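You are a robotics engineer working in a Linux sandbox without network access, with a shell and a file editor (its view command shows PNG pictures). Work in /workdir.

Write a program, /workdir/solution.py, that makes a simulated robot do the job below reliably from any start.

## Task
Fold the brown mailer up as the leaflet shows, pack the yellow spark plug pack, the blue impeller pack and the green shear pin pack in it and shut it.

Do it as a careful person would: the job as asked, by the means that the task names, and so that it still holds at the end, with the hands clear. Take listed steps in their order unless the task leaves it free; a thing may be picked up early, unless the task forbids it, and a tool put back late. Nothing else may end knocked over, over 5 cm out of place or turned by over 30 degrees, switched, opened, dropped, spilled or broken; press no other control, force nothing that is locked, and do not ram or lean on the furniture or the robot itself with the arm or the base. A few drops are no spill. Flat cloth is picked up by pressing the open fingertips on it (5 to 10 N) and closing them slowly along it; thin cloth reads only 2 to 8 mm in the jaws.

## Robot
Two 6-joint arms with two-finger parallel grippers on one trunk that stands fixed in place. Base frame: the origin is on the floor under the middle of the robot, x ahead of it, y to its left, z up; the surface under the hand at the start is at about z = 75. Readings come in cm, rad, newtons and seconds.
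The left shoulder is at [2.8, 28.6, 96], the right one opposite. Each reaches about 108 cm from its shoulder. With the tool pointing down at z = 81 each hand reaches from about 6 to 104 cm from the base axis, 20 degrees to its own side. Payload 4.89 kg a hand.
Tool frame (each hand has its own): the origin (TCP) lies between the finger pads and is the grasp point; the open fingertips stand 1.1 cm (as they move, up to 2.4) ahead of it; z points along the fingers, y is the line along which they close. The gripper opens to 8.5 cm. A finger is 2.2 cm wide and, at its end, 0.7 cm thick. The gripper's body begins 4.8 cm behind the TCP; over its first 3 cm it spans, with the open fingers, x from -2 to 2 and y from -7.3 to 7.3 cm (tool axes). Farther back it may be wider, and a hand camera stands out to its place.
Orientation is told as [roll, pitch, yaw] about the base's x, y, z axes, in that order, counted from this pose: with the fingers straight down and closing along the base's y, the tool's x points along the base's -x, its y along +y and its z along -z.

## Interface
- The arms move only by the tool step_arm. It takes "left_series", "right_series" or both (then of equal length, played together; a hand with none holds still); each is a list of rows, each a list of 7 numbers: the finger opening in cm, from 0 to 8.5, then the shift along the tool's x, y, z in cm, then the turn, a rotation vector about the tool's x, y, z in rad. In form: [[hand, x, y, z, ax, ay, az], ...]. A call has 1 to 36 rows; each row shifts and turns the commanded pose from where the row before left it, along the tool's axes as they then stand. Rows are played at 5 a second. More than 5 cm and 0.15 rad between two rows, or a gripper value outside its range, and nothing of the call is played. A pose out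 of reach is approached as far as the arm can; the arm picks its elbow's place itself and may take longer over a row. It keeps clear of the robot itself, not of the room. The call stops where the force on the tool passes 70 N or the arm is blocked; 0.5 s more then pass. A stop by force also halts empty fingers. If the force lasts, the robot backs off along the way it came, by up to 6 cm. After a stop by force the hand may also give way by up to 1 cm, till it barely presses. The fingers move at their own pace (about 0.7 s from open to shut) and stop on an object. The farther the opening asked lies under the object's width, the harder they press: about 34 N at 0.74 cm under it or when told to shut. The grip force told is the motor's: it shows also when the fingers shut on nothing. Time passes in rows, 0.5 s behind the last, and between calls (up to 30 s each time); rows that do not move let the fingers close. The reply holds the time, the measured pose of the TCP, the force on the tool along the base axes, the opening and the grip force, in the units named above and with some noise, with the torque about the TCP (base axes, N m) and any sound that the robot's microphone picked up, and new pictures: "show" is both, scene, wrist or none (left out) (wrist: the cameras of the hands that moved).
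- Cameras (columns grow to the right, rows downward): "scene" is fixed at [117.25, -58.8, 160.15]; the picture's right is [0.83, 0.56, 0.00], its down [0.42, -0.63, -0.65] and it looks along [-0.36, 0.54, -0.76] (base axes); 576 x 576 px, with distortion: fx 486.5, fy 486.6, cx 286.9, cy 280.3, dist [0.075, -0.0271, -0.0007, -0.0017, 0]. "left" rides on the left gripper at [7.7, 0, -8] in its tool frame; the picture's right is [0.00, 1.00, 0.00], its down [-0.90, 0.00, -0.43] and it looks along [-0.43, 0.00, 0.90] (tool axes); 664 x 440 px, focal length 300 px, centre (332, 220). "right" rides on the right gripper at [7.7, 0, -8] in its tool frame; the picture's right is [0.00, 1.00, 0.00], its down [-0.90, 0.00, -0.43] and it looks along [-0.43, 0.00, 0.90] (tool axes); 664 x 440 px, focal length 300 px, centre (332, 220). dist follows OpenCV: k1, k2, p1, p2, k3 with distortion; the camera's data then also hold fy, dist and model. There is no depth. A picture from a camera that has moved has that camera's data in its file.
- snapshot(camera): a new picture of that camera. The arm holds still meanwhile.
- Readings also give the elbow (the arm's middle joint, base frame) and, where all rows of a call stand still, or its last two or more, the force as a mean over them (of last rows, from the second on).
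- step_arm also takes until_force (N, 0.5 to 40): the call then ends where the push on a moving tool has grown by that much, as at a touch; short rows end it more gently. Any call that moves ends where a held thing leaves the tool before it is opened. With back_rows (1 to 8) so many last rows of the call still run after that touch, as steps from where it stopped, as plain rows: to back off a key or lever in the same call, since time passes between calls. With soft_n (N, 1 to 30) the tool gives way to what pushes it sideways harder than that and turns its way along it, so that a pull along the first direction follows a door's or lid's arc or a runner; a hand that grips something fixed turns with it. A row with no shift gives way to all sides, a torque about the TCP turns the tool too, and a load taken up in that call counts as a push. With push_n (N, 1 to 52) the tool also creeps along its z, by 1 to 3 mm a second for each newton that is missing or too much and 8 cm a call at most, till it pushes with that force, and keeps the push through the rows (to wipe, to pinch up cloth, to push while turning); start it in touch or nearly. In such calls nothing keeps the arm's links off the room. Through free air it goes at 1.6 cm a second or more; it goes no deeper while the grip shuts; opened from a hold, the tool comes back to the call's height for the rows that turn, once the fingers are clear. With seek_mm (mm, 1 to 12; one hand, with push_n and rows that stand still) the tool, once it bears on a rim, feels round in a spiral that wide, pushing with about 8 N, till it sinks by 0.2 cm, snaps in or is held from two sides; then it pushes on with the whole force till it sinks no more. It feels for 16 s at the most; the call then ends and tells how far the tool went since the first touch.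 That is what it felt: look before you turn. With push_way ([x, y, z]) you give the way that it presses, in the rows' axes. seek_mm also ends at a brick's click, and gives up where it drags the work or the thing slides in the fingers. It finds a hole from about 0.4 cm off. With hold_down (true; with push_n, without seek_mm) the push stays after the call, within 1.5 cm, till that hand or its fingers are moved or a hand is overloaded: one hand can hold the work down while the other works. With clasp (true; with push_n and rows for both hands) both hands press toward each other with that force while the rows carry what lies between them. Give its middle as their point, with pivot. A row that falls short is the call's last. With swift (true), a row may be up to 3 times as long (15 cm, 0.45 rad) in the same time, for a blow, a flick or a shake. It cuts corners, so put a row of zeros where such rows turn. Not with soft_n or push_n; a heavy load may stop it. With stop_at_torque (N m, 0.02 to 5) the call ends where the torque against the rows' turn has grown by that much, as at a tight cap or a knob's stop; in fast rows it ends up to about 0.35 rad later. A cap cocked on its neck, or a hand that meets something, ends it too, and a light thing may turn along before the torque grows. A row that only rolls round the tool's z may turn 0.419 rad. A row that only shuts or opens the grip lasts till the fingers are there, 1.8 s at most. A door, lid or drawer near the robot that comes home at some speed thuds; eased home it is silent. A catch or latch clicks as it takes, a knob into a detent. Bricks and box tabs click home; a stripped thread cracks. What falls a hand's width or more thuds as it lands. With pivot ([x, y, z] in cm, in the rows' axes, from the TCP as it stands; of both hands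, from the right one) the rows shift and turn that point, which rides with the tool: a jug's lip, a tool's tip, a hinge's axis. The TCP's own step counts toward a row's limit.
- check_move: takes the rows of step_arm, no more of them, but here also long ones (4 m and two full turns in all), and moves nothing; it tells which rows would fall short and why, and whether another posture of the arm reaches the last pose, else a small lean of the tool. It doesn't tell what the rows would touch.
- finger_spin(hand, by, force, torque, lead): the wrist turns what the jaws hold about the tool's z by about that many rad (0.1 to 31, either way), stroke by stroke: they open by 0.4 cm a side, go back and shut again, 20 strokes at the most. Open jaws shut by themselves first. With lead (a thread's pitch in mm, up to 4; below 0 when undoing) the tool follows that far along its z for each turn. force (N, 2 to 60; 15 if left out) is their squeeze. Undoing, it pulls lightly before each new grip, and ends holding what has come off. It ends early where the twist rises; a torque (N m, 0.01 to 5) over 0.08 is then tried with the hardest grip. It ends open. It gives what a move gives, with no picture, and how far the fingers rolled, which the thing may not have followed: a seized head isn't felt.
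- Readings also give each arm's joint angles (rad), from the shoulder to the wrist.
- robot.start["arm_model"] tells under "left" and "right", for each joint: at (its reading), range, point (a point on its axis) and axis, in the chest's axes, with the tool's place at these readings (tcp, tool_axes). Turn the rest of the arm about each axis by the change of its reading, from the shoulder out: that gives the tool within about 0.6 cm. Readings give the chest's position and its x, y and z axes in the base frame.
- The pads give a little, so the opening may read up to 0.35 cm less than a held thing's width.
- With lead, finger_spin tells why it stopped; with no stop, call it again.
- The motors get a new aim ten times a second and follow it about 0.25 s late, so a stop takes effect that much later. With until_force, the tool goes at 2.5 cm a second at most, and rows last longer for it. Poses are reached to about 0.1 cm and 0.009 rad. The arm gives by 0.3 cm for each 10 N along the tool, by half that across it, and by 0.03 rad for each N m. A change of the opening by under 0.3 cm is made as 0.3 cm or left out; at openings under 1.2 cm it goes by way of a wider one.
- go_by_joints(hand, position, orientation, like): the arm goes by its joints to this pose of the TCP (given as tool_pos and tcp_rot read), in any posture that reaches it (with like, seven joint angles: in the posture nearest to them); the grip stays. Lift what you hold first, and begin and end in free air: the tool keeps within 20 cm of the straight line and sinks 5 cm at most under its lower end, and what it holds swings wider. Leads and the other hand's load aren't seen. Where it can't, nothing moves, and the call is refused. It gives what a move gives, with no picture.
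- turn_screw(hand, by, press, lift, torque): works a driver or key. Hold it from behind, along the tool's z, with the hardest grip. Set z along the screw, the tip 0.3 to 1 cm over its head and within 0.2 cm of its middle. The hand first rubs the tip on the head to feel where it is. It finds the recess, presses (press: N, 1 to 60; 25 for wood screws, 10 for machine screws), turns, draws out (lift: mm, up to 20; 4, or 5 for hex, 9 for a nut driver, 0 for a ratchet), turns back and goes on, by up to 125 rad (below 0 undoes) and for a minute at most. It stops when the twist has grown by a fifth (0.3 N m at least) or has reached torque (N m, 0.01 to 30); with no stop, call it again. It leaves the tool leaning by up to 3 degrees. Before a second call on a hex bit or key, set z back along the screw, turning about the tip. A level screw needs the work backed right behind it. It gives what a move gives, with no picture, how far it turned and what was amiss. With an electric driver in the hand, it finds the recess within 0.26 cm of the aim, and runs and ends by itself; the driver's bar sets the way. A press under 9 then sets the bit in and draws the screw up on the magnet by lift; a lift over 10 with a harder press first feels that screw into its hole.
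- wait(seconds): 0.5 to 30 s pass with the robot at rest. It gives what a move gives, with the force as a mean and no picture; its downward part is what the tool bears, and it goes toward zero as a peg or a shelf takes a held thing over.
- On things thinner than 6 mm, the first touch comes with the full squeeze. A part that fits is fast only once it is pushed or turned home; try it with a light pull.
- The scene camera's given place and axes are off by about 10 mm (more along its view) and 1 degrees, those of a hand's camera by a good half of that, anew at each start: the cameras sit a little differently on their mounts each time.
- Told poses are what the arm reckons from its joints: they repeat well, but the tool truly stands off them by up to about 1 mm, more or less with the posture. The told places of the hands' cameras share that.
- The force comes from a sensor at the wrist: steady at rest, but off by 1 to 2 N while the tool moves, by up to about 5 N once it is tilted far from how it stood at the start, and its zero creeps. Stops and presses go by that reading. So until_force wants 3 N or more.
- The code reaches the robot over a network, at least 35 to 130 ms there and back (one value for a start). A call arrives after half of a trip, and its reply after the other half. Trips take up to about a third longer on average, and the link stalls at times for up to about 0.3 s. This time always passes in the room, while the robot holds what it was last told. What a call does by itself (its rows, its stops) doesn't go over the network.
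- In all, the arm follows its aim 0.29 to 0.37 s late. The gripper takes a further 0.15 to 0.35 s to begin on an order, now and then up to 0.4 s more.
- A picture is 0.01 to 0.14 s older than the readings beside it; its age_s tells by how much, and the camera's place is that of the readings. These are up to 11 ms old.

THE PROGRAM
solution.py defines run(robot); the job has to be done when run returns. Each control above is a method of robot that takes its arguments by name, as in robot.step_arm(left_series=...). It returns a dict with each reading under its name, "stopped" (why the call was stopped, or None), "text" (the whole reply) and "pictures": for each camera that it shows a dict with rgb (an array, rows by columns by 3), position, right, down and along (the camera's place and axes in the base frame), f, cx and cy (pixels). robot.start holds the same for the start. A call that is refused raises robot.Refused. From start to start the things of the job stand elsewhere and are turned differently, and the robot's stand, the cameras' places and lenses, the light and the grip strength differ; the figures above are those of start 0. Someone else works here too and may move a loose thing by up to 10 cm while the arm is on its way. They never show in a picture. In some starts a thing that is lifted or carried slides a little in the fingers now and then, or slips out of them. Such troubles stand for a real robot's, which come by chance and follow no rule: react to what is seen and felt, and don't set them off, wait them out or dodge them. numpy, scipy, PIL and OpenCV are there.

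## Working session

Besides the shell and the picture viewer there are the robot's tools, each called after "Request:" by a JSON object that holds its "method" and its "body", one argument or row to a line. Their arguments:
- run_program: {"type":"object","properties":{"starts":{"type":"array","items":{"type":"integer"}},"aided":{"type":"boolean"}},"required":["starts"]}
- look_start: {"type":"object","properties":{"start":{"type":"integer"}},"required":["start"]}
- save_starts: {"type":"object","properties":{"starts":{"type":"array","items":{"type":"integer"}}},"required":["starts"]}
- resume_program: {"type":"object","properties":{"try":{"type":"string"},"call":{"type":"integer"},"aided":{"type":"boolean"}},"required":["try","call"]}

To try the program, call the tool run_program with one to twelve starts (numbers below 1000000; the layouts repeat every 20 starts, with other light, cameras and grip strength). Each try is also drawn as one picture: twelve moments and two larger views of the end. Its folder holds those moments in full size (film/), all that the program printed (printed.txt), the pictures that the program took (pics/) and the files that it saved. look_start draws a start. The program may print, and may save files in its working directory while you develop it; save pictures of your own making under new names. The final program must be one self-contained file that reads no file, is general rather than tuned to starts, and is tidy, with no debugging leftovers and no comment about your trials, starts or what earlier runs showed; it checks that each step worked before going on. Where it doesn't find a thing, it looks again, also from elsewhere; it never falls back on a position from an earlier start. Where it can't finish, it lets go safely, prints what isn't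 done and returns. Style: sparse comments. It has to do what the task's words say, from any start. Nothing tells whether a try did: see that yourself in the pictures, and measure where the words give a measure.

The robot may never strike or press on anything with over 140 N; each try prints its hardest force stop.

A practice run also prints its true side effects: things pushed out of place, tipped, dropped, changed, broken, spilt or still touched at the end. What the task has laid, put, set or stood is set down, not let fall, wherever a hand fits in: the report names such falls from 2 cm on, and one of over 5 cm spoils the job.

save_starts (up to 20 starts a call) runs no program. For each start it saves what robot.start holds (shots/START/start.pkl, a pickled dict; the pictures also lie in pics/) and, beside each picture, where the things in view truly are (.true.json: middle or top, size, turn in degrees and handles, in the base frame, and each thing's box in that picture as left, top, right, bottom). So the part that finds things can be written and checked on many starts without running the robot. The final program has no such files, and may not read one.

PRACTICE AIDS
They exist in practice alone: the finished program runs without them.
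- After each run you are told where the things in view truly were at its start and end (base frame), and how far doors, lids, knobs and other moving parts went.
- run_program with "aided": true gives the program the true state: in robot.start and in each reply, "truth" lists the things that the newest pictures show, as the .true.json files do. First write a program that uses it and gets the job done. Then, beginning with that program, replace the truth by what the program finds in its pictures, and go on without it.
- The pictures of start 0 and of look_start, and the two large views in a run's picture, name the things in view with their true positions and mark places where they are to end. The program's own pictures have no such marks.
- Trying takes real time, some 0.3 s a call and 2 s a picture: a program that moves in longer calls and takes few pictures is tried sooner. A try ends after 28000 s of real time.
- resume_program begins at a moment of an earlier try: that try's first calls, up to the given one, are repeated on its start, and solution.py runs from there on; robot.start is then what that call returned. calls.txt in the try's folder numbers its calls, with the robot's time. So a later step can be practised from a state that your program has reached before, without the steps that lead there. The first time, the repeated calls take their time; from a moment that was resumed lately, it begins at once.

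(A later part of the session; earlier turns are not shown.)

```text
truly, at the end (base frame, cm): brown mailer middle [52.9, 19.0, 75.1], turned -90.0 degrees; yellow spark plug pack middle [53.2, 11.9, 76.5], turned 179.0 degrees; brown mailer inside top [53.3, 19.0, 75.3], turned -90.0 degrees; blue impeller pack middle [53.0, -9.2, 77.2], turned -86.0 degrees; green shear pin pack middle [53.1, 25.1, 76.3], turned -179.0 degrees; spares board middle [51.1, -17.0, 75.4], turned -91.0 degrees; brown mailer right lid wing middle [59.1, 7.5, 87.5], turned to 0.6 degrees (shut 90.0, open 0.0); brown mailer left lid wing middle [59.1, 30.6, 87.5], turned to 0.9 degrees (shut 90.0, open 0.0); brown mailer right wall top middle [52.9, 9.0, 81.5], turned to 80.3 degrees (shut 90.0, open 0.0); brown mailer right outer wall middle [52.9, 8.6, 78.3], turned to 89.6 degrees (shut 90.0, open 0.0); brown mailer right back ear middle [56.3, 9.0, 78.2], turned to 89.5 degrees (shut 90.0, open 0.0); brown mailer right inner wall middle [52.9, 9.4, 78.5], turned to 98.9 degrees (shut 90.0, open 0.0); brown mailer left wall top middle [52.8, 29.0, 81.5], turned to 85.7 degrees (shut 90.0, open 0.0); brown mailer left outer wall middle [52.8, 29.4, 78.3], turned to 89.6 degrees (shut 90.0, open 0.0); brown mailer left front ear middle [49.5, 29.0, 78.2], turned to 89.5 degrees (shut 90.0, open 0.0); brown mailer left inner wall middle [52.8, 28.6, 78.4], turned to 93.7 degrees (shut 90.0, open 0.0)
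truly, parts that move: brown mailer left back ear turns from 90 (shut) to 0 (open) degrees: 0 at the start, -26.6 to 149.6 on the way, 89.5 at the end; brown mailer left lid wing turns from 90 (shut) to 0 (open) degrees: 0 at the start, 0 to 1.1 on the way, 0.9 at the end; brown mailer back wall turns from 90 (shut) to 0 (open) degrees: -0 at the start, -0 to 89.3 on the way, 89.3 at the end; brown mailer lid turns from 90 (shut) to 0 (open) degrees: -0 at the start, -0 to 5 on the way, 0.4 at the end; brown mailer left outer wall turns from 90 (shut) to 0 (open) degrees: 0 at the start, 0 to 90.4 on the way, 89.6 at the end; brown mailer right inner wall turns from 90 (shut) to 0 (open) degrees: 0 at the start, -140 to 108.6 on the way, 98.9 at the end; brown mailer left wall top turns from 90 (shut) to 0 (open) degrees: 0 at the start, -0.5 to 85.8 on the way, 85.7 at the end; brown mailer left inner wall turns from 90 (shut) to 0 (open) degrees: 0 at the start, 0 to 118.9 on the way, 93.7 at the end
survey [(233, 0.94), (173, 0.76), (137, 0.59)] [ 0.05 -0.1   0.09] [ 0.9   0.12  0.93 -0.03 -0.08  0.22] [ 0.36 -0.04  0.84  0.46 -0.4  -0.2 ]
== 0 raising the front wall after call 9 t=12
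== 1 raising the back wall after call 47 t=86
== 2 folding the right ears in after call 82 t=161
== 3 folding the left ears in after call 100 t=207
== 4 rolling the left side wall after call 119 t=257
== 5 rolling the right side wall after call 145 t=304
TROUBLE stopped in row 16 (right hand): the force on the tool passed its limit at 70 N (the readings are from after the stop); the commanded pose is now the measured one
   look 176 BAD  [(135, 0.95), (199, 0.94), (197, 0.93)] {'Rtop': -52.8, 'Rinner': 60.2, 'x': 0.19, 'y': -0.13, 'yaw': 0.0}
== 6 packing the green shear pin pack after call 204 t=405
== 7 packing the yellow spark plug pack after call 227 t=446
== 8 packing the blue impeller pack after call 246 t=479
TROUBLE the blue impeller pack is not in the fingers
TROUBLE the blue impeller pack does not lie still
TROUBLE the blue impeller pack does not lie still
end {'front': 90.1, 'back': 89.3, 'lid': 0.4, 'flap': 0.0, 'RfrontE': 89.6, 'RbackE': 89.5, 'Rwing': 0.6, 'Router': 89.6, 'Rtop': 80.3, 'Rinner': 98.9, 'LfrontE': 89.5, 'LbackE': 89.5, 'Lwing': 0.9, 'Louter': 89.6, 'Ltop': 85.7, 'Linner': 93.7, 'x': np.float64(52.9), 'y': np.float64(19.0), 'yaw': np.float64(-90.0)}

start 23: the program ran to its end; ended at 588 s after 307 calls; force stops 1, the hardest at 76 N; side effects: none; picture: runs/053_start23/film.png
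truly, at the start (base frame, cm): brown mailer middle [52.9, 18.7, 75.1], turned -90.0 degrees; yellow spark plug pack middle [45.0, -23.7, 77.1], turned 94.0 degrees; brown mailer inside top [53.3, 18.7, 75.3], turned -90.0 degrees; blue impeller pack middle [51.9, -23.2, 77.2], turned 94.0 degrees; green shear pin pack middle [59.9, -22.6, 76.9], turned 94.0 degrees; brown mailer left back ear middle [62.0, 31.5, 75.1], turned to 0.0 degrees (shut 90.0, open 0.0); brown mailer left lid wing middle [71.4, 30.3, 75.1], turned to 0.0 degrees (shut 90.0, open 0.0); spares board middle [53.4, -23.1, 75.4], turned 94.0 degrees; brown mailer left outer wall middle [52.8, 32.2, 75.1], turned to 0.0 degrees (shut 90.0, open 0.0); brown mailer back wall middle [62.2, 18.7, 75.1], turned to -0.0 degrees (shut 90.0, open 0.0); brown mailer left wall top middle [52.8, 35.7, 75.1], turned to 0.0 degrees (shut 90.0, open 0.0); brown mailer lid middle [71.4, 18.8, 75.1], turned to 0.0 degrees (shut 90.0, open 0.0); brown mailer left inner wall middle [52.8, 39.1, 75.1], turned to 0.0 degrees (shut 90.0, open 0.0); brown mailer tuck flap middle [80.1, 18.9, 75.1], turned to -0.0 degrees (shut 90.0, open 0.0); brown mailer left front ear middle [43.7, 31.3, 75.1], turned to -0.0 degrees (shut 90.0, open 0.0); brown mailer front wall middle [43.6, 18.6, 75.1], turned to 0.0 degrees (shut 90.0, open 0.0)
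truly, at the end (base frame, cm): brown mailer right wall top middle [58.0, 4.8, 81.5], turned to 80.6 degrees (shut 90.0, open 0.0); brown mailer left wall top middle [64.0, 23.9, 81.5], turned to 80.3 degrees (shut 90.0, open 0.0); brown mailer right outer wall middle [57.9, 4.5, 78.3], turned to 89.6 degrees (shut 90.0, open 0.0); brown mailer left outer wall middle [64.1, 24.2, 78.3], turned to 89.6 degrees (shut 90.0, open 0.0); brown mailer right inner wall middle [58.1, 5.2, 78.5], turned to 98.7 degrees (shut 90.0, open 0.0); brown mailer right lid wing middle [58.2, 5.6, 78.9], turned to 89.0 degrees (shut 90.0, open 0.0); brown mailer left inner wall middle [63.9, 23.6, 78.5], turned to 98.9 degrees (shut 90.0, open 0.0); spares board middle [53.4, -23.1, 75.4], turned 94.0 degrees; brown mailer lid middle [61.0, 14.4, 81.3], turned to 90.7 degrees (shut 90.0, open 0.0); brown mailer front wall middle [55.1, 16.2, 78.3], turned to 89.2 degrees (shut 90.0, open 0.0); brown mailer tuck flap middle [55.4, 16.2, 78.2], turned to 88.9 degrees (shut 90.0, open 0.0); brown mailer back wall middle [66.8, 12.5, 78.3], turned to 91.2 degrees (shut 90.0, open 0.0); mailer leaflet middle [95.1, 9.4, 88.3], turned -99.0 degrees
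truly, parts that move: brown mailer left back ear turns from 90 (shut) to 0 (open) degrees: 0 at the start, -26.4 to 147.9 on the way, 89.6 at the end; brown mailer left lid wing turns from 90 (shut) to 0 (open) degrees: 0 at the start, 0 to 90.4 on the way, 89 at the end; brown mailer left outer wall turns from 90 (shut) to 0 (open) degrees: 0 at the start, 0 to 90.4 on the way, 89.6 at the end; brown mailer back wall turns from 90 (shut) to 0 (open) degrees: -0 at the start, -0 to 91.2 on the way, 91.2 at the end; brown mailer left wall top turns from 90 (shut) to 0 (open) degrees: 0 at the start, -0.5 to 81.6 on the way, 80.3 at the end; brown mailer lid turns from 90 (shut) to 0 (open) degrees: 0 at the start, 0 to 90.7 on the way, 90.7 at the end; brown mailer left inner wall turns from 90 (shut) to 0 (open) degrees: 0 at the start, 0 to 112.7 on the way, 98.9 at the end; brown mailer tuck flap turns from 90 (shut) to 0 (open) degrees: -0 at the start, -0.6 to 112 on the way, 88.9 at the end
survey [(44, 0.31), (78, 0.5), (156, 0.85)] [-0.02  0.05 -0.14] [-0.15 -0.53 -0.2   0.1  -0.38 -0.27] [ 0.63 -0.38 -0.05  0.19 -0.05 -0.25]
== 0 raising the front wall after call 9 t=12
== 1 raising the back wall after call 37 t=66
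== 2 folding the right ears in after call 72 t=141
== 3 folding the left ears in after call 90 t=187
== 4 rolling the left side wall after call 109 t=236
== 5 rolling the right side wall after call 134 t=279
TROUBLE stopped in row 5 (right hand): the force on the tool passed its limit at 76 N (the readings are from after the stop); the commanded pose is now the measured one
   look 167 BAD  [(136, 0.92), (184, 0.86), (187, 0.86)] {'Rtop': -55.7, 'Rinner': 60.7, 'x': 0.15, 'y': -0.03, 'yaw': -0.1}
== 6 packing the green shear pin pack after call 193 t=377
== 7 packing the yellow spark plug pack after call 216 t=416
== 8 packing the blue impeller pack after call 235 t=449
== 9 setting the box ready after call 257 t=484
== 10 bending the wings after call 271 t=503
== 11 bending the tuck flap after call 286 t=532
== 12 shutting the lid after call 296 t=560
end {'front': 89.2, 'back': 91.2, 'lid': 90.7, 'flap': 88.9, 'RfrontE': 89.5, 'RbackE': 89.6, 'Rwing': 89.0, 'Router': 89.6, 'Rtop': 80.6, 'Rinner': 98.7, 'LfrontE': 89.5, 'LbackE': 89.6, 'Lwing': 89.0, 'Louter': 89.6, 'Ltop': 80.3, 'Linner': 98.9, 'x': np.float64(61.0), 'y': np.float64(14.4), 'yaw': np.float64(-107.5)}

start 25: the program ran to its end; ended at 552 s after 287 calls; force stops 0; side effects: none; picture: runs/053_start25/film.png
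truly, at the start (base frame, cm): brown mailer middle [53.8, 8.4, 75.1], turned -66.0 degrees; yellow spark plug pack middle [68.4, -24.3, 77.1], turned -91.0 degrees; brown mailer inside top [54.2, 8.6, 75.3], turned -66.0 degrees; blue impeller pack middle [61.4, -24.2, 77.2], turned -91.0 degrees; green shear pin pack middle [53.4, -24.0, 76.9], turned -91.0 degrees; brown mailer left lid wing middle [66.2, 26.4, 75.1], turned to 0.0 degrees (shut 90.0, open 0.0); spares board middle [59.9, -24.1, 75.4], turned -91.0 degrees; brown mailer lid middle [70.7, 15.8, 75.1], turned to -0.0 degrees (shut 90.0, open 0.0); brown mailer left back ear middle [57.1, 23.7, 75.1], turned to 0.0 degrees (shut 90.0, open 0.0); brown mailer back wall middle [62.3, 12.1, 75.1], turned to -0.0 degrees (shut 90.0, open 0.0); brown mailer tuck flap middle [78.7, 19.3, 75.1], turned to -0.0 degrees (shut 90.0, open 0.0); brown mailer left outer wall middle [48.4, 20.8, 75.1], turned to 0.0 degrees (shut 90.0, open 0.0); brown mailer left wall top middle [47.0, 24.0, 75.1], turned to 0.0 degrees (shut 90.0, open 0.0); brown mailer right lid wing middle [75.4, 5.2, 75.1], turned to 0.0 degrees (shut 90.0, open 0.0); brown mailer left inner wall middle [45.6, 27.1, 75.1], turned to 0.0 degrees (shut 90.0, open 0.0); brown mailer right inner wall middle [62.0, -10.3, 75.1], turned to 0.0 degrees (shut 90.0, open 0.0)
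truly, at the end (base frame, cm): brown mailer right wall top middle [58.7, 3.4, 81.5], turned to 81.6 degrees (shut 90.0, open 0.0); brown mailer left wall top middle [64.3, 22.6, 81.5], turned to 88.1 degrees (shut 90.0, open 0.0); brown mailer right outer wall middle [58.6, 3.0, 78.3], turned to 89.6 degrees (shut 90.0, open 0.0); brown mailer left outer wall middle [64.4, 22.9, 78.3], turned to 89.6 degrees (shut 90.0, open 0.0); brown mailer right inner wall middle [58.8, 3.7, 78.4], turned to 97.7 degrees (shut 90.0, open 0.0); brown mailer right lid wing middle [59.0, 4.1, 78.9], turned to 89.0 degrees (shut 90.0, open 0.0); brown mailer left lid wing middle [64.1, 21.9, 78.9], turned to 89.0 degrees (shut 90.0, open 0.0); brown mailer left inner wall middle [64.2, 22.3, 78.4], turned to 91.2 degrees (shut 90.0, open 0.0); spares board middle [59.9, -24.1, 75.4], turned -91.0 degrees; brown mailer lid middle [61.5, 13.0, 81.3], turned to 90.7 degrees (shut 90.0, open 0.0); brown mailer front wall middle [55.6, 14.7, 78.3], turned to 89.2 degrees (shut 90.0, open 0.0); brown mailer tuck flap middle [55.8, 14.6, 78.2], turned to 88.9 degrees (shut 90.0, open 0.0); brown mailer back wall middle [67.4, 11.3, 78.3], turned to 91.2 degrees (shut 90.0, open 0.0)
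truly, parts that move: brown mailer left lid wing turns from 90 (shut) to 0 (open) degrees: 0 at the start, 0 to 90.2 on the way, 89 at the end; brown mailer lid turns from 90 (shut) to 0 (open) degrees: -0 at the start, -0 to 90.7 on the way, 90.7 at the end; brown mailer left back ear turns from 90 (shut) to 0 (open) degrees: 0 at the start, -26.5 to 147.1 on the way, 89.6 at the end; brown mailer back wall turns from 90 (shut) to 0 (open) degrees: -0 at the start, -0 to 91.2 on the way, 91.2 at the end; brown mailer tuck flap turns from 90 (shut) to 0 (open) degrees: -0 at the start, -0 to 111.1 on the way, 88.9 at the end; brown mailer left outer wall turns from 90 (shut) to 0 (open) degrees: 0 at the start, 0 to 90.4 on the way, 89.6 at the end; brown mailer left wall top turns from 90 (shut) to 0 (open) degrees: 0 at the start, -0.5 to 89.5 on the way, 88.1 at the end; brown mailer right lid wing turns from 90 (shut) to 0 (open) degrees: 0 at the start, 0 to 89.6 on the way, 89 at the end
survey [(206, 0.84), (244, 0.96), (244, 0.96)] [-0.01  0.04  0.11] [ 0.12  0.2   0.01  0.38 -0.15 -0.15] [-0.14  0.82 -0.32  0.32 -0.34 -0.48]
== 0 raising the front wall after call 9 t=12
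== 1 raising the back wall after call 46 t=80
== 2 folding the right ears in after call 81 t=154
== 3 folding the left ears in after call 99 t=199
== 4 rolling the left side wall after call 118 t=248
== 5 rolling the right side wall after call 147 t=297
== 6 packing the green shear pin pack after call 177 t=348
== 7 packing the yellow spark plug pack after call 200 t=388
== 8 packing the blue impeller pack after call 219 t=420
== 9 setting the box ready after call 237 t=446
== 10 bending the wings after call 251 t=466
== 11 bending the tuck flap after call 266 t=495
== 12 shutting the lid after call 276 t=524
end {'front': 89.2, 'back': 91.2, 'lid': 90.7, 'flap': 88.9, 'RfrontE': 89.5, 'RbackE': 89.6, 'Rwing': 89.0, 'Router': 89.6, 'Rtop': 81.6, 'Rinner': 97.7, 'LfrontE': 89.5, 'LbackE': 89.6, 'Lwing': 89.0, 'Louter': 89.6, 'Ltop': 88.1, 'Linner': 91.2, 'x': np.float64(61.5), 'y': np.float64(13.0), 'yaw': np.float64(-106.3)}

start 26: the program ran to its end; ended at 446 s after 248 calls; force stops 0; side effects: spares right roll is still touched; picture: runs/053_start26/film.png
truly, at the start (base frame, cm): brown mailer middle [57.8, 31.9, 75.1], turned -64.0 degrees; yellow spark plug pack middle [49.5, 0.7, 77.1], turned 81.0 degrees; brown mailer inside top [58.2, 32.1, 75.3], turned -64.0 degrees; blue impeller pack middle [56.4, -0.3, 77.2], turned 81.0 degrees; green shear pin pack middle [64.3, -1.5, 76.9], turned 81.0 degrees; brown mailer left back ear middle [60.5, 47.4, 75.1], turned to 0.0 degrees (shut 90.0, open 0.0); brown mailer left outer wall middle [51.9, 44.1, 75.1], turned to 0.0 degrees (shut 90.0, open 0.0); brown mailer left wall top middle [50.4, 47.2, 75.1], turned to 0.0 degrees (shut 90.0, open 0.0); brown mailer back wall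 middle [66.2, 36.0, 75.1], turned to -0.0 degrees (shut 90.0, open 0.0); brown mailer left inner wall middle [48.9, 50.3, 75.1], turned to 0.0 degrees (shut 90.0, open 0.0); brown mailer left lid wing middle [69.4, 50.4, 75.1], turned to 0.0 degrees (shut 90.0, open 0.0); brown mailer left front ear middle [44.0, 39.4, 75.1], turned to -0.0 degrees (shut 90.0, open 0.0); brown mailer lid middle [74.4, 40.0, 75.1], turned to 0.0 degrees (shut 90.0, open 0.0); brown mailer front wall middle [49.5, 27.9, 75.1], turned to 0.0 degrees (shut 90.0, open 0.0); spares board middle [57.9, -0.5, 75.4], turned 81.0 degrees; brown mailer right back ear middle [71.6, 24.5, 75.1], turned to 0.0 degrees (shut 90.0, open 0.0)
truly, at the end (base frame, cm): brown mailer middle [52.1, 26.8, 75.1], turned -85.0 degrees; yellow spark plug pack middle [53.0, 19.7, 76.5], turned 3.0 degrees; brown mailer inside top [52.5, 26.8, 75.3], turned -85.0 degrees; blue impeller pack middle [57.6, 0.3, 77.2], turned 83.0 degrees; green shear pin pack middle [52.2, 33.2, 76.3], turned 6.0 degrees; brown mailer right wall top middle [53.0, 16.8, 81.4], turned to 93.3 degrees (shut 90.0, open 0.0); brown mailer right inner wall middle [53.0, 17.2, 78.3], turned to 86.0 degrees (shut 90.0, open 0.0); brown mailer right outer wall middle [53.0, 16.5, 78.3], turned to 89.6 degrees (shut 90.0, open 0.0); brown mailer right back ear middle [56.4, 17.1, 78.2], turned to 89.5 degrees (shut 90.0, open 0.0); brown mailer right front ear middle [49.6, 16.5, 78.2], turned to 89.5 degrees (shut 90.0, open 0.0); brown mailer right lid wing middle [59.4, 15.8, 87.5], turned to 0.0 degrees (shut 90.0, open 0.0); brown mailer back wall middle [58.3, 27.3, 78.3], turned to 89.4 degrees (shut 90.0, open 0.0); brown mailer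 front wall middle [46.0, 26.2, 78.3], turned to 90.0 degrees (shut 90.0, open 0.0); brown mailer lid middle [58.4, 27.3, 87.4], turned to 0.2 degrees (shut 90.0, open 0.0); brown mailer left inner wall middle [51.3, 36.4, 78.5], turned to 97.9 degrees (shut 90.0, open 0.0); brown mailer left wall top middle [51.3, 36.8, 81.5], turned to 81.3 degrees (shut 90.0, open 0.0)
truly, parts that move: brown mailer left back ear turns from 90 (shut) to 0 (open) degrees: 0 at the start, -28.1 to 147.9 on the way, 89.5 at the end; brown mailer left outer wall turns from 90 (shut) to 0 (open) degrees: 0 at the start, 0 to 90.5 on the way, 89.6 at the end; brown mailer left wall top turns from 90 (shut) to 0 (open) degrees: 0 at the start, -0.5 to 81.5 on the way, 81.3 at the end; brown mailer back wall turns from 90 (shut) to 0 (open) degrees: -0 at the start, -0 to 89.4 on the way, 89.4 at the end; brown mailer left inner wall turns from 90 (shut) to 0 (open) degrees: 0 at the start, 0 to 110.3 on the way, 97.9 at the end; brown mailer left lid wing turns from 90 (shut) to 0 (open) degrees: 0 at the start, 0 to 1.2 on the way, 0.9 at the end; brown mailer left front ear turns from 90 (shut) to 0 (open) degrees: -0 at the start, -25.9 to 150.2 on the way, 89.6 at the end; brown mailer lid turns from 90 (shut) to 0 (open) degrees: 0 at the start, 0 to 4.8 on the way, 0.2 at the end
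survey [(213, 0.98), (193, 0.87), (213, 0.98)] [ 0.02 -0.07 -0.18] [-0.04 -0.08  1.96  0.27  0.2  -0.28] [ 0.28  0.52  0.27  0.07 -0.36 -0.54]
== 0 raising the front wall after call 9 t=12
== 1 raising the back wall after call 47 t=80
== 2 folding the right ears in after call 82 t=157
== 3 folding the left ears in after call 100 t=203
== 4 rolling the left side wall after call 119 t=252
== 5 rolling the right side wall after call 144 t=292
== 6 packing the green shear pin pack after call 174 t=343
== 7 packing the yellow spark plug pack after call 197 t=383
TROUBLE the yellow spark plug pack does not lie in the mailer
TROUBLE a finger landed on something
TROUBLE a finger landed on something
end {'front': 90.0, 'back': 89.4, 'lid': 0.2, 'flap': -0.7, 'RfrontE': 89.5, 'RbackE': 89.5, 'Rwing': 0.0, 'Router': 89.6, 'Rtop': 93.3, 'Rinner': 86.0, 'LfrontE': 89.6, 'LbackE': 89.5, 'Lwing': 0.9, 'Louter': 89.6, 'Ltop': 81.3, 'Linner': 97.9, 'x': np.float64(52.3), 'y': np.float64(26.5), 'yaw': np.float64(-85.6)}

start 27: the program ran to its end; ended at 603 s after 317 calls; force stops 1, the hardest at 72 N; side effects: none; picture: runs/053_start27/film.png
truly, at the start (base frame, cm): brown mailer middle [47.7, 26.1, 75.1], turned -92.0 degrees; yellow spark plug pack middle [54.3, -7.5, 77.1], turned -86.0 degrees; brown mailer inside top [48.1, 26.0, 75.3], turned -92.0 degrees; blue impeller pack middle [47.3, -8.0, 77.2], turned -86.0 degrees; green shear pin pack middle [39.3, -8.5, 76.9], turned -86.0 degrees; brown mailer left back ear middle [57.3, 38.4, 75.1], turned to 0.0 degrees (shut 90.0, open 0.0); brown mailer left lid wing middle [66.6, 36.9, 75.1], turned to 0.0 degrees (shut 90.0, open 0.0); brown mailer back wall middle [57.0, 25.7, 75.1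], turned to -0.0 degrees (shut 90.0, open 0.0); brown mailer lid middle [66.1, 25.4, 75.1], turned to -0.0 degrees (shut 90.0, open 0.0); brown mailer left outer wall middle [48.2, 39.6, 75.1], turned to 0.0 degrees (shut 90.0, open 0.0); brown mailer tuck flap middle [74.9, 25.0, 75.1], turned to -0.0 degrees (shut 90.0, open 0.0); brown mailer left wall top middle [48.3, 43.0, 75.1], turned to 0.0 degrees (shut 90.0, open 0.0); spares board middle [45.8, -8.1, 75.4], turned -86.0 degrees; brown mailer left inner wall middle [48.4, 46.5, 75.1], turned to 0.0 degrees (shut 90.0, open 0.0); used spark plug middle [66.0, -39.5, 79.4], turned 180.0 degrees; mailer leaflet middle [89.5, 31.8, 88.3], turned -89.0 degrees
truly, at the end (base frame, cm): spares board middle [45.8, -8.0, 75.4], turned -86.0 degrees; brown mailer right wall top middle [52.4, 4.5, 81.5], turned to 80.3 degrees (shut 90.0, open 0.0); brown mailer left wall top middle [58.1, 23.7, 81.5], turned to 84.7 degrees (shut 90.0, open 0.0); brown mailer right outer wall middle [52.3, 4.1, 78.3], turned to 89.6 degrees (shut 90.0, open 0.0); brown mailer right lid wing middle [52.6, 5.2, 79.0], turned to 89.0 degrees (shut 90.0, open 0.0); brown mailer right inner wall middle [52.5, 4.8, 78.5], turned to 98.9 degrees (shut 90.0, open 0.0); brown mailer left outer wall middle [58.2, 24.0, 78.3], turned to 89.6 degrees (shut 90.0, open 0.0); brown mailer left lid wing middle [57.9, 22.9, 79.0], turned to 89.0 degrees (shut 90.0, open 0.0); brown mailer left inner wall middle [58.0, 23.3, 78.4], turned to 94.7 degrees (shut 90.0, open 0.0); brown mailer lid middle [55.3, 14.1, 81.3], turned to 90.1 degrees (shut 90.0, open 0.0); brown mailer tuck flap middle [49.6, 15.8, 78.4], turned to 89.6 degrees (shut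 90.0, open 0.0); brown mailer front wall middle [49.3, 15.8, 78.3], turned to 89.1 degrees (shut 90.0, open 0.0); brown mailer back wall middle [61.1, 12.3, 78.3], turned to 91.2 degrees (shut 90.0, open 0.0); mailer leaflet middle [89.5, 31.8, 88.3], turned -89.0 degrees; used spark plug middle [62.4, -39.5, 79.4], turned 180.0 degrees; spark plug block middle [62.4, -39.5, 76.5], turned 180.0 degrees
truly, parts that move: brown mailer left back ear turns from 90 (shut) to 0 (open) degrees: 0 at the start, -24.8 to 146.7 on the way, 89.6 at the end; brown mailer left lid wing turns from 90 (shut) to 0 (open) degrees: 0 at the start, 0 to 90.8 on the way, 89 at the end; brown mailer back wall turns from 90 (shut) to 0 (open) degrees: -0 at the start, -0 to 146.5 on the way, 91.2 at the end; brown mailer lid turns from 90 (shut) to 0 (open) degrees: -0 at the start, -0 to 90.1 on the way, 90.1 at the end; brown mailer left outer wall turns from 90 (shut) to 0 (open) degrees: 0 at the start, 0 to 90.4 on the way, 89.6 at the end; brown mailer tuck flap turns from 90 (shut) to 0 (open) degrees: -0 at the start, -1 to 111.2 on the way, 89.6 at the end; brown mailer left wall top turns from 90 (shut) to 0 (open) degrees: 0 at the start, -0.4 to 86.4 on the way, 84.7 at the end; brown mailer left inner wall turns from 90 (shut) to 0 (open) degrees: 0 at the start, 0 to 119.9 on the way, 94.7 at the end
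survey [(152, 0.89), (145, 0.82), (151, 0.89)] [-0.05  0.1   0.22] [-0.35  0.69  0.83  0.15  0.44 -0.66] [-0.04 -0.56 -0.87 -0.05  0.23 -0.47]
== 0 raising the front wall after call 9 t=12
== 1 raising the back wall after call 39 t=68
== 2 folding the right ears in after call 74 t=142
== 3 folding the left ears in after call 92 t=188
== 4 rolling the left side wall after call 111 t=238
TROUBLE stopped in row 13 (left hand): the force on the tool passed its limit at 72 N (the readings are from after the stop); the commanded pose is now the measured one
== 5 rolling the right side wall after call 163 t=323
== 6 packing the green shear pin pack after call 193 t=376
== 7 packing the yellow spark plug pack after call 216 t=418
TROUBLE a finger landed on something
== 8 packing the blue impeller pack after call 249 t=469
== 9 setting the box ready after call 267 t=497
== 10 bending the wings after call 281 t=517
== 11 bending the tuck flap after call 296 t=545
== 12 shutting the lid after call 306 t=574
end {'front': 89.1, 'back': 91.2, 'lid': 90.1, 'flap': 89.6, 'RfrontE': 89.5, 'RbackE': 89.6, 'Rwing': 89.0, 'Router': 89.6, 'Rtop': 80.3, 'Rinner': 98.9, 'LfrontE': 89.5, 'LbackE': 89.6, 'Lwing': 89.0, 'Louter': 89.6, 'Ltop': 84.7, 'Linner': 94.7, 'x': np.float64(55.3), 'y': np.float64(14.1), 'yaw': np.float64(-106.8)}

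start 28: the program ran to its end; ended at 504 s after 289 calls; force stops 3, the hardest at 74 N; side effects: spares front is still touched; spares right back ear is still touched; spares right inner is still touched; picture: runs/053_start28/film.png
truly, at the start (base frame, cm): brown mailer middle [52.8, 30.9, 75.1], turned -103.0 degrees; yellow spark plug pack middle [65.0, -8.4, 77.1], turned -90.0 degrees; brown mailer inside top [53.2, 30.8, 75.3], turned -103.0 degrees; blue impeller pack middle [58.0, -8.4, 77.2], turned -90.0 degrees; green shear pin pack middle [50.0, -8.5, 76.9], turned -90.0 degrees; brown mailer back wall middle [61.9, 28.7, 75.1], turned to -0.0 degrees (shut 90.0, open 0.0); brown mailer left back ear middle [64.7, 41.1, 75.1], turned to 0.0 degrees (shut 90.0, open 0.0); brown mailer left outer wall middle [55.9, 44.0, 75.1], turned to 0.0 degrees (shut 90.0, open 0.0); brown mailer lid middle [70.8, 26.6, 75.1], turned to -0.0 degrees (shut 90.0, open 0.0); brown mailer left lid wing middle [73.5, 37.8, 75.1], turned to 0.0 degrees (shut 90.0, open 0.0); brown mailer left wall top middle [56.7, 47.4, 75.1], turned to 0.0 degrees (shut 90.0, open 0.0); brown mailer left inner wall middle [57.5, 50.7, 75.1], turned to 0.0 degrees (shut 90.0, open 0.0); brown mailer front wall middle [43.8, 33.0, 75.1], turned to 0.0 degrees (shut 90.0, open 0.0); brown mailer left front ear middle [46.8, 45.4, 75.1], turned to -0.0 degrees (shut 90.0, open 0.0); brown mailer right back ear middle [58.8, 16.4, 75.1], turned to 0.0 degrees (shut 90.0, open 0.0); spares board middle [56.5, -8.4, 75.4], turned -90.0 degrees
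truly, at the end (base frame, cm): brown mailer middle [53.6, 31.3, 75.3], turned -108.0 degrees; yellow spark plug pack middle [66.6, -4.3, 77.1], turned -82.0 degrees; brown mailer inside top [53.9, 31.1, 75.5], turned -108.0 degrees; blue impeller pack middle [59.5, -5.8, 77.2], turned -87.0 degrees; brown mailer right inner wall middle [49.4, 19.1, 81.8], turned to -140.0 degrees (shut 90.0, open 0.0); brown mailer right outer wall middle [50.3, 21.5, 78.5], turned to 90.4 degrees (shut 90.0, open 0.0); brown mailer front wall middle [47.7, 33.2, 78.3], turned to 91.2 degrees (shut 90.0, open 0.0); brown mailer right back ear middle [53.7, 20.7, 78.5], turned to 90.1 degrees (shut 90.0, open 0.0); brown mailer right wall top middle [50.3, 21.8, 81.9], turned to 45.0 degrees (shut 90.0, open 0.0); brown mailer right front ear middle [47.2, 22.9, 78.2], turned to 91.2 degrees (shut 90.0, open 0.0); brown mailer left wall top middle [56.6, 40.8, 81.6], turned to 85.4 degrees (shut 90.0, open 0.0); brown mailer left outer wall middle [56.7, 41.1, 78.5], turned to 89.6 degrees (shut 90.0, open 0.0); brown mailer right lid wing middle [55.8, 18.4, 87.9], turned to 0.1 degrees (shut 90.0, open 0.0); brown mailer back wall middle [59.4, 29.3, 78.6], turned to 88.6 degrees (shut 90.0, open 0.0); brown mailer lid middle [59.4, 29.3, 87.8], turned to -0.1 degrees (shut 90.0, open 0.0); brown mailer left lid wing middle [63.0, 40.3, 87.9], turned to 0.9 degrees (shut 90.0, open 0.0)
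truly, parts that move: brown mailer back wall turns from 90 (shut) to 0 (open) degrees: -0 at the start, -0 to 144.5 on the way, 88.6 at the end; brown mailer left back ear turns from 90 (shut) to 0 (open) degrees: 0 at the start, -19.4 to 148.7 on the way, 89.5 at the end; brown mailer left outer wall turns from 90 (shut) to 0 (open) degrees: 0 at the start, -0.1 to 90.4 on the way, 89.6 at the end; brown mailer lid turns from 90 (shut) to 0 (open) degrees: -0 at the start, -0.1 to 5.7 on the way, -0.1 at the end; brown mailer left lid wing turns from 90 (shut) to 0 (open) degrees: 0 at the start, 0 to 1.2 on the way, 0.9 at the end; brown mailer left wall top turns from 90 (shut) to 0 (open) degrees: 0 at the start, -0.4 to 86.9 on the way, 85.4 at the end; brown mailer left inner wall turns from 90 (shut) to 0 (open) degrees: 0 at the start, 0 to 119.7 on the way, 93.9 at the end; brown mailer front wall turns from 90 (shut) to 0 (open) degrees: 0 at the start, 0 to 142.9 on the way, 91.2 at the end
survey [(185, 0.94), (184, 0.93), (187, 0.93)] [ 0.01 -0.02 -0.08] [ 0.41  0.59 -1.71  0.17 -0.84 -0.  ] [ 0.36 -0.63 -0.01 -0.25  0.29 -0.05]
== 0 raising the front wall after call 9 t=12
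TROUBLE stopped in row 13 (right hand): the force on the tool passed its limit at 70 N (the readings are from after the stop); the commanded pose is now the measured one
TROUBLE stopped in row 13 (right hand): the force on the tool passed its limit at 70 N (the readings are from after the stop); the commanded pose is now the measured one
== 1 raising the back wall after call 103 t=139
== 2 folding the right ears in after call 138 t=212
== 3 folding the left ears in after call 156 t=256
== 4 rolling the left side wall after call 175 t=305
== 5 rolling the right side wall after call 202 t=353
TROUBLE stopped in row 5 (right hand): the force on the tool passed its limit at 74 N (the readings are from after the stop); the commanded pose is now the measured one
   look 235 BAD  [(137, 0.93), (205, 0.95), (205, 0.95)] {'RbackE': 4.8, 'Rinner': 60.4, 'Ltop': -4.3, 'Linner': 4.1, 'x': 0.15, 'y': -0.09, 'yaw': 0.0}
TROUBLE the inner wall is not down
   look 267 BAD  [(138, 0.93), (205, 0.95), (205, 0.96)] {'Rtop': -57.7, 'Rinner': 65.3, 'x': 0.1, 'y': -0.07, 'yaw': -0.0}
TROUBLE the inner wall is not down
end {'front': 91.2, 'back': 88.1, 'lid': -0.1, 'flap': -0.8, 'RfrontE': 91.2, 'RbackE': 90.1, 'Rwing': 0.1, 'Router': 90.4, 'Rtop': 45.0, 'Rinner': -140.0, 'LfrontE': 89.6, 'LbackE': 89.5, 'Lwing': 0.9, 'Louter': 89.6, 'Ltop': 85.4, 'Linner': 93.9, 'x': np.float64(53.5), 'y': np.float64(30.9), 'yaw': np.float64(-107.6)}

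start 31: the program ran to its end; ended at 460 s after 256 calls; force stops 1, the hardest at 70 N; side effects: none; picture: runs/053_start31/film.png
truly, at the start (base frame, cm): brown mailer middle [50.6, 16.4, 75.1], turned -108.0 degrees; yellow spark plug pack middle [45.3, -23.4, 77.1], turned 89.0 degrees; brown mailer inside top [51.0, 16.3, 75.3], turned -108.0 degrees; blue impeller pack middle [52.3, -23.5, 77.2], turned 89.0 degrees; green shear pin pack middle [60.3, -23.7, 76.9], turned 89.0 degrees; spares board middle [53.8, -23.6, 75.4], turned 89.0 degrees; brown mailer back wall middle [59.5, 13.6, 75.1], turned to -0.0 degrees (shut 90.0, open 0.0); brown mailer front wall middle [41.8, 19.3, 75.1], turned to 0.0 degrees (shut 90.0, open 0.0); brown mailer left outer wall middle [54.8, 29.3, 75.1], turned to 0.0 degrees (shut 90.0, open 0.0); brown mailer left back ear middle [63.3, 25.7, 75.1], turned to 0.0 degrees (shut 90.0, open 0.0); brown mailer right outer wall middle [46.4, 3.6, 75.1], turned to 0.0 degrees (shut 90.0, open 0.0); brown mailer right back ear middle [55.4, 1.5, 75.1], turned to 0.0 degrees (shut 90.0, open 0.0); brown mailer lid middle [68.1, 10.7, 75.1], turned to -0.0 degrees (shut 90.0, open 0.0); brown mailer left wall top middle [55.8, 32.6, 75.1], turned to 0.0 degrees (shut 90.0, open 0.0); brown mailer left front ear middle [45.8, 31.4, 75.1], turned to -0.0 degrees (shut 90.0, open 0.0); brown mailer right front ear middle [37.9, 7.1, 75.1], turned to -0.0 degrees (shut 90.0, open 0.0)
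truly, at the end (base frame, cm): brown mailer middle [52.9, 21.3, 75.1], turned -89.0 degrees; brown mailer inside top [53.3, 21.3, 75.3], turned -89.0 degrees; blue impeller pack middle [52.3, -23.5, 77.2], turned 89.0 degrees; green shear pin pack middle [53.5, 3.6, 76.0], turned 0.0 degrees; brown mailer right wall top middle [53.0, 11.3, 81.5], turned to 80.6 degrees (shut 90.0, open 0.0); brown mailer right lid wing middle [59.2, 9.8, 87.5], turned to 1.1 degrees (shut 90.0, open 0.0); brown mailer right inner wall middle [53.0, 11.7, 78.5], turned to 98.7 degrees (shut 90.0, open 0.0); brown mailer right outer wall middle [53.0, 11.0, 78.3], turned to 89.6 degrees (shut 90.0, open 0.0); brown mailer right front ear middle [49.6, 11.3, 78.2], turned to 89.6 degrees (shut 90.0, open 0.0); brown mailer right back ear middle [56.4, 11.3, 78.2], turned to 89.5 degrees (shut 90.0, open 0.0); brown mailer lid middle [59.2, 21.4, 87.4], turned to 0.4 degrees (shut 90.0, open 0.0); brown mailer front wall middle [46.7, 21.3, 78.3], turned to 89.9 degrees (shut 90.0, open 0.0); brown mailer back wall middle [59.1, 21.4, 78.3], turned to 89.3 degrees (shut 90.0, open 0.0); brown mailer tuck flap middle [59.2, 21.4, 96.2], turned to 0.0 degrees (shut 90.0, open 0.0); brown mailer left lid wing middle [59.0, 32.9, 87.5], turned to 0.9 degrees (shut 90.0, open 0.0); brown mailer left wall top middle [52.8, 31.3, 81.5], turned to 86.4 degrees (shut 90.0, open 0.0)
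truly, parts that move: brown mailer back wall turns from 90 (shut) to 0 (open) degrees: -0 at the start, -0 to 89.3 on the way, 89.3 at the end; brown mailer front wall turns from 90 (shut) to 0 (open) degrees: 0 at the start, 0 to 145.4 on the way, 89.9 at the end; brown mailer left outer wall turns from 90 (shut) to 0 (open) degrees: 0 at the start, 0 to 90.4 on the way, 89.6 at the end; brown mailer left back ear turns from 90 (shut) to 0 (open) degrees: 0 at the start, -27.5 to 148.6 on the way, 89.5 at the end; brown mailer right outer wall turns from 90 (shut) to 0 (open) degrees: 0 at the start, 0 to 91.2 on the way, 89.6 at the end; brown mailer right back ear turns from 90 (shut) to 0 (open) degrees: 0 at the start, -27.7 to 147.6 on the way, 89.5 at the end; brown mailer lid turns from 90 (shut) to 0 (open) degrees: -0 at the start, -0 to 4.5 on the way, 0.4 at the end; brown mailer left wall top turns from 90 (shut) to 0 (open) degrees: 0 at the start, -0.5 to 87.1 on the way, 86.4 at the end
survey [(209, 0.92), (222, 0.96), (221, 0.96)] [-0.04 -0.08  0.04] [-0.39 -0.22  1.21  0.04  0.48  0.43] [ 0.57 -0.66 -0.31 -0.38 -0.03 -0.85]
== 0 raising the front wall after call 9 t=12
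== 1 raising the back wall after call 38 t=66
== 2 folding the right ears in after call 73 t=142
== 3 folding the left ears in after call 91 t=187
== 4 rolling the left side wall after call 110 t=236
== 5 rolling the right side wall after call 137 t=284
TROUBLE stopped in row 16 (right hand): the force on the tool passed its limit at 70 N (the readings are from after the stop); the commanded pose is now the measured one
   look 168 BAD  [(140, 0.93), (204, 0.95), (203, 0.95)] {'Rtop': -52.4, 'Rinner': 59.3, 'Ltop': -4.2, 'Linner': 4.1, 'x': 0.08, 'y': -0.14, 'yaw': 0.0}
== 6 packing the green shear pin pack after call 194 t=379
TROUBLE stopped in row 5 (right hand): the held thing left the tool; the commanded pose is now the measured one
TROUBLE the green shear pin pack lay too near the box
TROUBLE stopped in row 5 (right hand): the held thing left the tool; the commanded pose is now the measured one
end {'front': 89.9, 'back': 89.3, 'lid': 0.4, 'flap': 0.0, 'RfrontE': 89.6, 'RbackE': 89.5, 'Rwing': 1.1, 'Router': 89.6, 'Rtop': 80.6, 'Rinner': 98.7, 'LfrontE': 89.5, 'LbackE': 89.5, 'Lwing': 0.9, 'Louter': 89.6, 'Ltop': 86.4, 'Linner': 92.9, 'x': np.float64(52.9), 'y': np.float64(21.3), 'yaw': np.float64(-89.4)}

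start 32: the program ran to its end; ended at 435 s after 216 calls; force stops 3, the hardest at 76 N; side effects: spares front is still touched; spares right back ear is still touched; spares right inner is still touched; picture: runs/053_start32/film.png
truly, at the start (base frame, cm): brown mailer middle [51.5, 23.4, 75.1], turned -44.0 degrees; yellow spark plug pack middle [36.2, -10.9, 77.1], turned 95.0 degrees; brown mailer inside top [51.8, 23.7, 75.3], turned -44.0 degrees; blue impeller pack middle [43.2, -10.3, 77.2], turned 95.0 degrees; green shear pin pack middle [51.2, -9.5, 76.9], turned 95.0 degrees; brown mailer back wall middle [58.0, 30.1, 75.1], turned to -0.0 degrees (shut 90.0, open 0.0); spares board middle [44.7, -10.1, 75.4], turned 95.0 degrees; brown mailer lid middle [64.3, 36.7, 75.1], turned to 0.0 degrees (shut 90.0, open 0.0); brown mailer right back ear middle [67.1, 21.1, 75.1], turned to 0.0 degrees (shut 90.0, open 0.0); brown mailer right lid wing middle [72.7, 28.7, 75.1], turned to 0.0 degrees (shut 90.0, open 0.0); brown mailer right outer wall middle [61.3, 14.0, 75.1], turned to 0.0 degrees (shut 90.0, open 0.0); brown mailer left back ear middle [48.7, 38.8, 75.1], turned to 0.0 degrees (shut 90.0, open 0.0); brown mailer left lid wing middle [56.1, 44.7, 75.1], turned to 0.0 degrees (shut 90.0, open 0.0); brown mailer tuck flap middle [70.4, 43.0, 75.1], turned to -0.0 degrees (shut 90.0, open 0.0); brown mailer right wall top middle [63.8, 11.6, 75.1], turned to 0.0 degrees (shut 90.0, open 0.0); brown mailer left outer wall middle [41.8, 32.7, 75.1], turned to 0.0 degrees (shut 90.0, open 0.0)
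truly, at the end (base frame, cm): brown mailer middle [53.2, 28.5, 75.2], turned -94.0 degrees; yellow spark plug pack middle [36.2, -10.9, 77.1], turned 95.0 degrees; brown mailer inside top [53.6, 28.4, 75.3], turned -94.0 degrees; blue impeller pack middle [42.8, -11.6, 77.2], turned 95.0 degrees; green shear pin pack middle [51.2, -9.5, 76.9], turned 95.0 degrees; brown mailer right wall top middle [52.4, 18.6, 81.6], turned to 71.0 degrees (shut 90.0, open 0.0); brown mailer right inner wall middle [52.3, 16.9, 84.0], turned to -112.5 degrees (shut 90.0, open 0.0); brown mailer right outer wall middle [52.4, 18.2, 78.3], turned to 90.8 degrees (shut 90.0, open 0.0); brown mailer right back ear middle [56.4, 19.6, 78.3], turned to 121.0 degrees (shut 90.0, open 0.0); brown mailer front wall middle [47.0, 29.0, 78.3], turned to 89.3 degrees (shut 90.0, open 0.0); brown mailer right front ear middle [49.0, 19.5, 78.2], turned to 104.4 degrees (shut 90.0, open 0.0); brown mailer right lid wing middle [58.8, 16.5, 87.6], turned to 0.0 degrees (shut 90.0, open 0.0); brown mailer left inner wall middle [53.9, 38.1, 78.4], turned to 94.9 degrees (shut 90.0, open 0.0); brown mailer left wall top middle [54.0, 38.5, 81.5], turned to 84.4 degrees (shut 90.0, open 0.0); brown mailer left outer wall middle [54.0, 38.8, 78.4], turned to 89.6 degrees (shut 90.0, open 0.0); brown mailer back wall middle [59.4, 28.0, 78.4], turned to 88.3 degrees (shut 90.0, open 0.0)
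truly, parts that move: brown mailer back wall turns from 90 (shut) to 0 (open) degrees: -0 at the start, -0 to 88.4 on the way, 88.3 at the end; brown mailer lid turns from 90 (shut) to 0 (open) degrees: 0 at the start, -0.3 to 5.1 on the way, -0.3 at the end; brown mailer right back ear turns from 90 (shut) to 0 (open) degrees: 0 at the start, -24.5 to 148.8 on the way, 121 at the end; brown mailer right lid wing turns from 90 (shut) to 0 (open) degrees: 0 at the start, 0 to 0 on the way, 0 at the end; brown mailer right outer wall turns from 90 (shut) to 0 (open) degrees: 0 at the start, 0 to 91.4 on the way, 90.8 at the end; brown mailer left back ear turns from 90 (shut) to 0 (open) degrees: 0 at the start, -25.6 to 147.2 on the way, 89.5 at the end; brown mailer left lid wing turns from 90 (shut) to 0 (open) degrees: 0 at the start, 0 to 1.2 on the way, 0.9 at the end; brown mailer tuck flap turns from 90 (shut) to 0 (open) degrees: -0 at the start, -0 to -0 on the way, 0 at the end
survey [(190, 0.92), (151, 0.77), (192, 0.92)] [0.04 0.03 0.02] [-0.08  0.11 -0.81  0.67  0.2  -0.09] [ 0.13  0.5  -0.67  0.09 -0.5   0.32]
== 0 raising the front wall after call 9 t=12
== 1 raising the back wall after call 36 t=68
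== 2 folding the right ears in after call 71 t=150
== 3 folding the left ears in after call 89 t=197
== 4 rolling the left side wall after call 108 t=248
== 5 rolling the right side wall after call 135 t=297
TROUBLE stopped in row 6 (right hand): the force on the tool passed its limit at 74 N (the readings are from after the stop); the commanded pose is now the measured one
   look 168 BAD  [(140, 0.93), (207, 0.95), (203, 0.94)] {'Rtop': -52.4, 'Rinner': 57.6, 'x': 0.2, 'y': -0.07, 'yaw': -0.1}
TROUBLE stopped in row 5 (right hand): the force on the tool passed its limit at 73 N (the readings are from after the stop); the commanded pose is now the measured one
   look 197 BAD  [(138, 0.93), (197, 0.9), (197, 0.9)] {'Rtop': -56.4, 'Rinner': 63.8, 'x': 0.2, 'y': -0.12, 'yaw': 0.2}
TROUBLE stopped in row 5 (right hand): the force on the tool passed its limit at 76 N (the readings are from after the stop); the commanded pose is now the measured one
end {'front': 89.3, 'back': 88.4, 'lid': -0.3, 'flap': 0.0, 'RfrontE': 110.0, 'RbackE': 114.6, 'Rwing': 0.0, 'Router': 91.0, 'Rtop': 82.5, 'Rinner': -121.9, 'LfrontE': 89.5, 'LbackE': 89.5, 'Lwing': 0.9, 'Louter': 89.6, 'Ltop': 84.4, 'Linner': 94.9, 'x': np.float64(53.2), 'y': np.float64(28.2), 'yaw': np.float64(-94.7)}

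start 35: the program ran to its end; ended at 568 s after 285 calls; force stops 0; side effects: none; picture: runs/053_start35/film.png
truly, at the start (base frame, cm): brown mailer middle [51.5, 4.6, 75.1], turned -127.0 degrees; yellow spark plug pack middle [58.4, -30.0, 77.1], turned -91.0 degrees; brown mailer inside top [51.8, 4.3, 75.3], turned -127.0 degrees; blue impeller pack middle [51.4, -29.9, 77.2], turned -91.0 degrees; green shear pin pack middle [43.4, -29.7, 76.9], turned -91.0 degrees; spares board middle [49.9, -29.9, 75.4], turned -91.0 degrees; used spark plug middle [62.4, -59.5, 79.4], turned -180.0 degrees; used spark plug middle [66.0, -59.5, 79.4], turned -180.0 degrees; spark plug block middle [62.4, -59.5, 76.5], turned -180.0 degrees; brown mailer left outer wall middle [59.6, 15.4, 75.1], turned to 0.0 degrees (shut 90.0, open 0.0); brown mailer left wall top middle [61.7, 18.2, 75.1], turned to 0.0 degrees (shut 90.0, open 0.0); brown mailer left front ear middle [51.8, 20.3, 75.1], turned to -0.0 degrees (shut 90.0, open 0.0); brown mailer front wall middle [44.1, 10.1, 75.1], turned to 0.0 degrees (shut 90.0, open 0.0); brown mailer left back ear middle [66.5, 9.3, 75.1], turned to 0.0 degrees (shut 90.0, open 0.0); brown mailer back wall middle [58.9, -1.0, 75.1], turned to -0.0 degrees (shut 90.0, open 0.0); brown mailer right lid wing middle [59.4, -15.8, 75.1], turned to 0.0 degrees (shut 90.0, open 0.0)
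truly, at the end (base frame, cm): brown mailer left wall top middle [59.4, 17.1, 81.5], turned to 80.6 degrees (shut 90.0, open 0.0); brown mailer right wall top middle [54.3, -2.2, 81.5], turned to 82.3 degrees (shut 90.0, open 0.0); brown mailer left outer wall middle [59.5, 17.5, 78.3], turned to 89.6 degrees (shut 90.0, open 0.0); brown mailer right outer wall middle [54.2, -2.5, 78.3], turned to 89.6 degrees (shut 90.0, open 0.0); brown mailer left inner wall middle [59.3, 16.8, 78.5], turned to 98.7 degrees (shut 90.0, open 0.0); brown mailer left lid wing middle [59.2, 16.4, 78.9], turned to 89.0 degrees (shut 90.0, open 0.0); brown mailer right inner wall middle [54.4, -1.9, 78.4], turned to 97.0 degrees (shut 90.0, open 0.0); brown mailer right lid wing middle [54.5, -1.5, 78.9], turned to 89.0 degrees (shut 90.0, open 0.0); spares board middle [49.9, -29.8, 75.4], turned -91.0 degrees; brown mailer lid middle [56.9, 7.5, 81.3], turned to 90.6 degrees (shut 90.0, open 0.0); brown mailer front wall middle [50.9, 9.0, 78.3], turned to 89.2 degrees (shut 90.0, open 0.0); brown mailer tuck flap middle [51.2, 9.0, 78.3], turned to 89.0 degrees (shut 90.0, open 0.0); brown mailer back wall middle [62.7, 5.9, 78.3], turned to 91.2 degrees (shut 90.0, open 0.0); mailer leaflet middle [91.4, 12.4, 88.3], turned -90.0 degrees
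truly, parts that move: brown mailer left outer wall turns from 90 (shut) to 0 (open) degrees: 0 at the start, -0.1 to 90.4 on the way, 89.6 at the end; brown mailer left wall top turns from 90 (shut) to 0 (open) degrees: 0 at the start, -0.5 to 81.7 on the way, 80.6 at the end; brown mailer left front ear turns from 90 (shut) to 0 (open) degrees: -0 at the start, -27.9 to 148.7 on the way, 89.5 at the end; brown mailer front wall turns from 90 (shut) to 0 (open) degrees: 0 at the start, 0 to 146.9 on the way, 89.2 at the end; brown mailer left back ear turns from 90 (shut) to 0 (open) degrees: 0 at the start, -24.2 to 149.2 on the way, 89.6 at the end; brown mailer back wall turns from 90 (shut) to 0 (open) degrees: -0 at the start, -0 to 91.2 on the way, 91.2 at the end; brown mailer right lid wing turns from 90 (shut) to 0 (open) degrees: 0 at the start, 0 to 89.9 on the way, 89 at the end; brown mailer right back ear turns from 90 (shut) to 0 (open) degrees: 0 at the start, -22.3 to 147.7 on the way, 89.6 at the end
survey [(210, 0.87), (224, 0.94), (224, 0.95)] [ 0.05 -0.1  -0.05] [ 0.05  0.02 -0.06  0.48  0.19 -0.05] [-0.02  0.04 -2.78 -0.02 -0.34 -0.44]
== 0 raising the front wall after call 9 t=12
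== 1 raising the back wall after call 36 t=66
== 2 folding the right ears in after call 71 t=147
== 3 folding the left ears in after call 89 t=195
== 4 rolling the left side wall after call 108 t=245
== 5 rolling the right side wall after call 142 t=301
== 6 packing the green shear pin pack after call 173 t=355
== 7 packing the yellow spark plug pack after call 196 t=396
== 8 packing the blue impeller pack after call 215 t=430
== 9 setting the box ready after call 235 t=460
== 10 bending the wings after call 249 t=480
== 11 bending the tuck flap after call 264 t=510
== 12 shutting the lid after call 274 t=539
end {'front': 89.2, 'back': 91.2, 'lid': 90.6, 'flap': 89.0, 'RfrontE': 89.5, 'RbackE': 89.6, 'Rwing': 89.0, 'Router': 89.6, 'Rtop': 82.3, 'Rinner': 97.0, 'LfrontE': 89.5, 'LbackE': 89.6, 'Lwing': 89.0, 'Louter': 89.6, 'Ltop': 80.6, 'Linner': 98.7, 'x': np.float64(56.9), 'y': np.float64(7.5), 'yaw': np.float64(-105.0)}

start 37: the program ran to its end; ended at 542 s after 273 calls; force stops 0; side effects: none; picture: runs/053_start37/film.png
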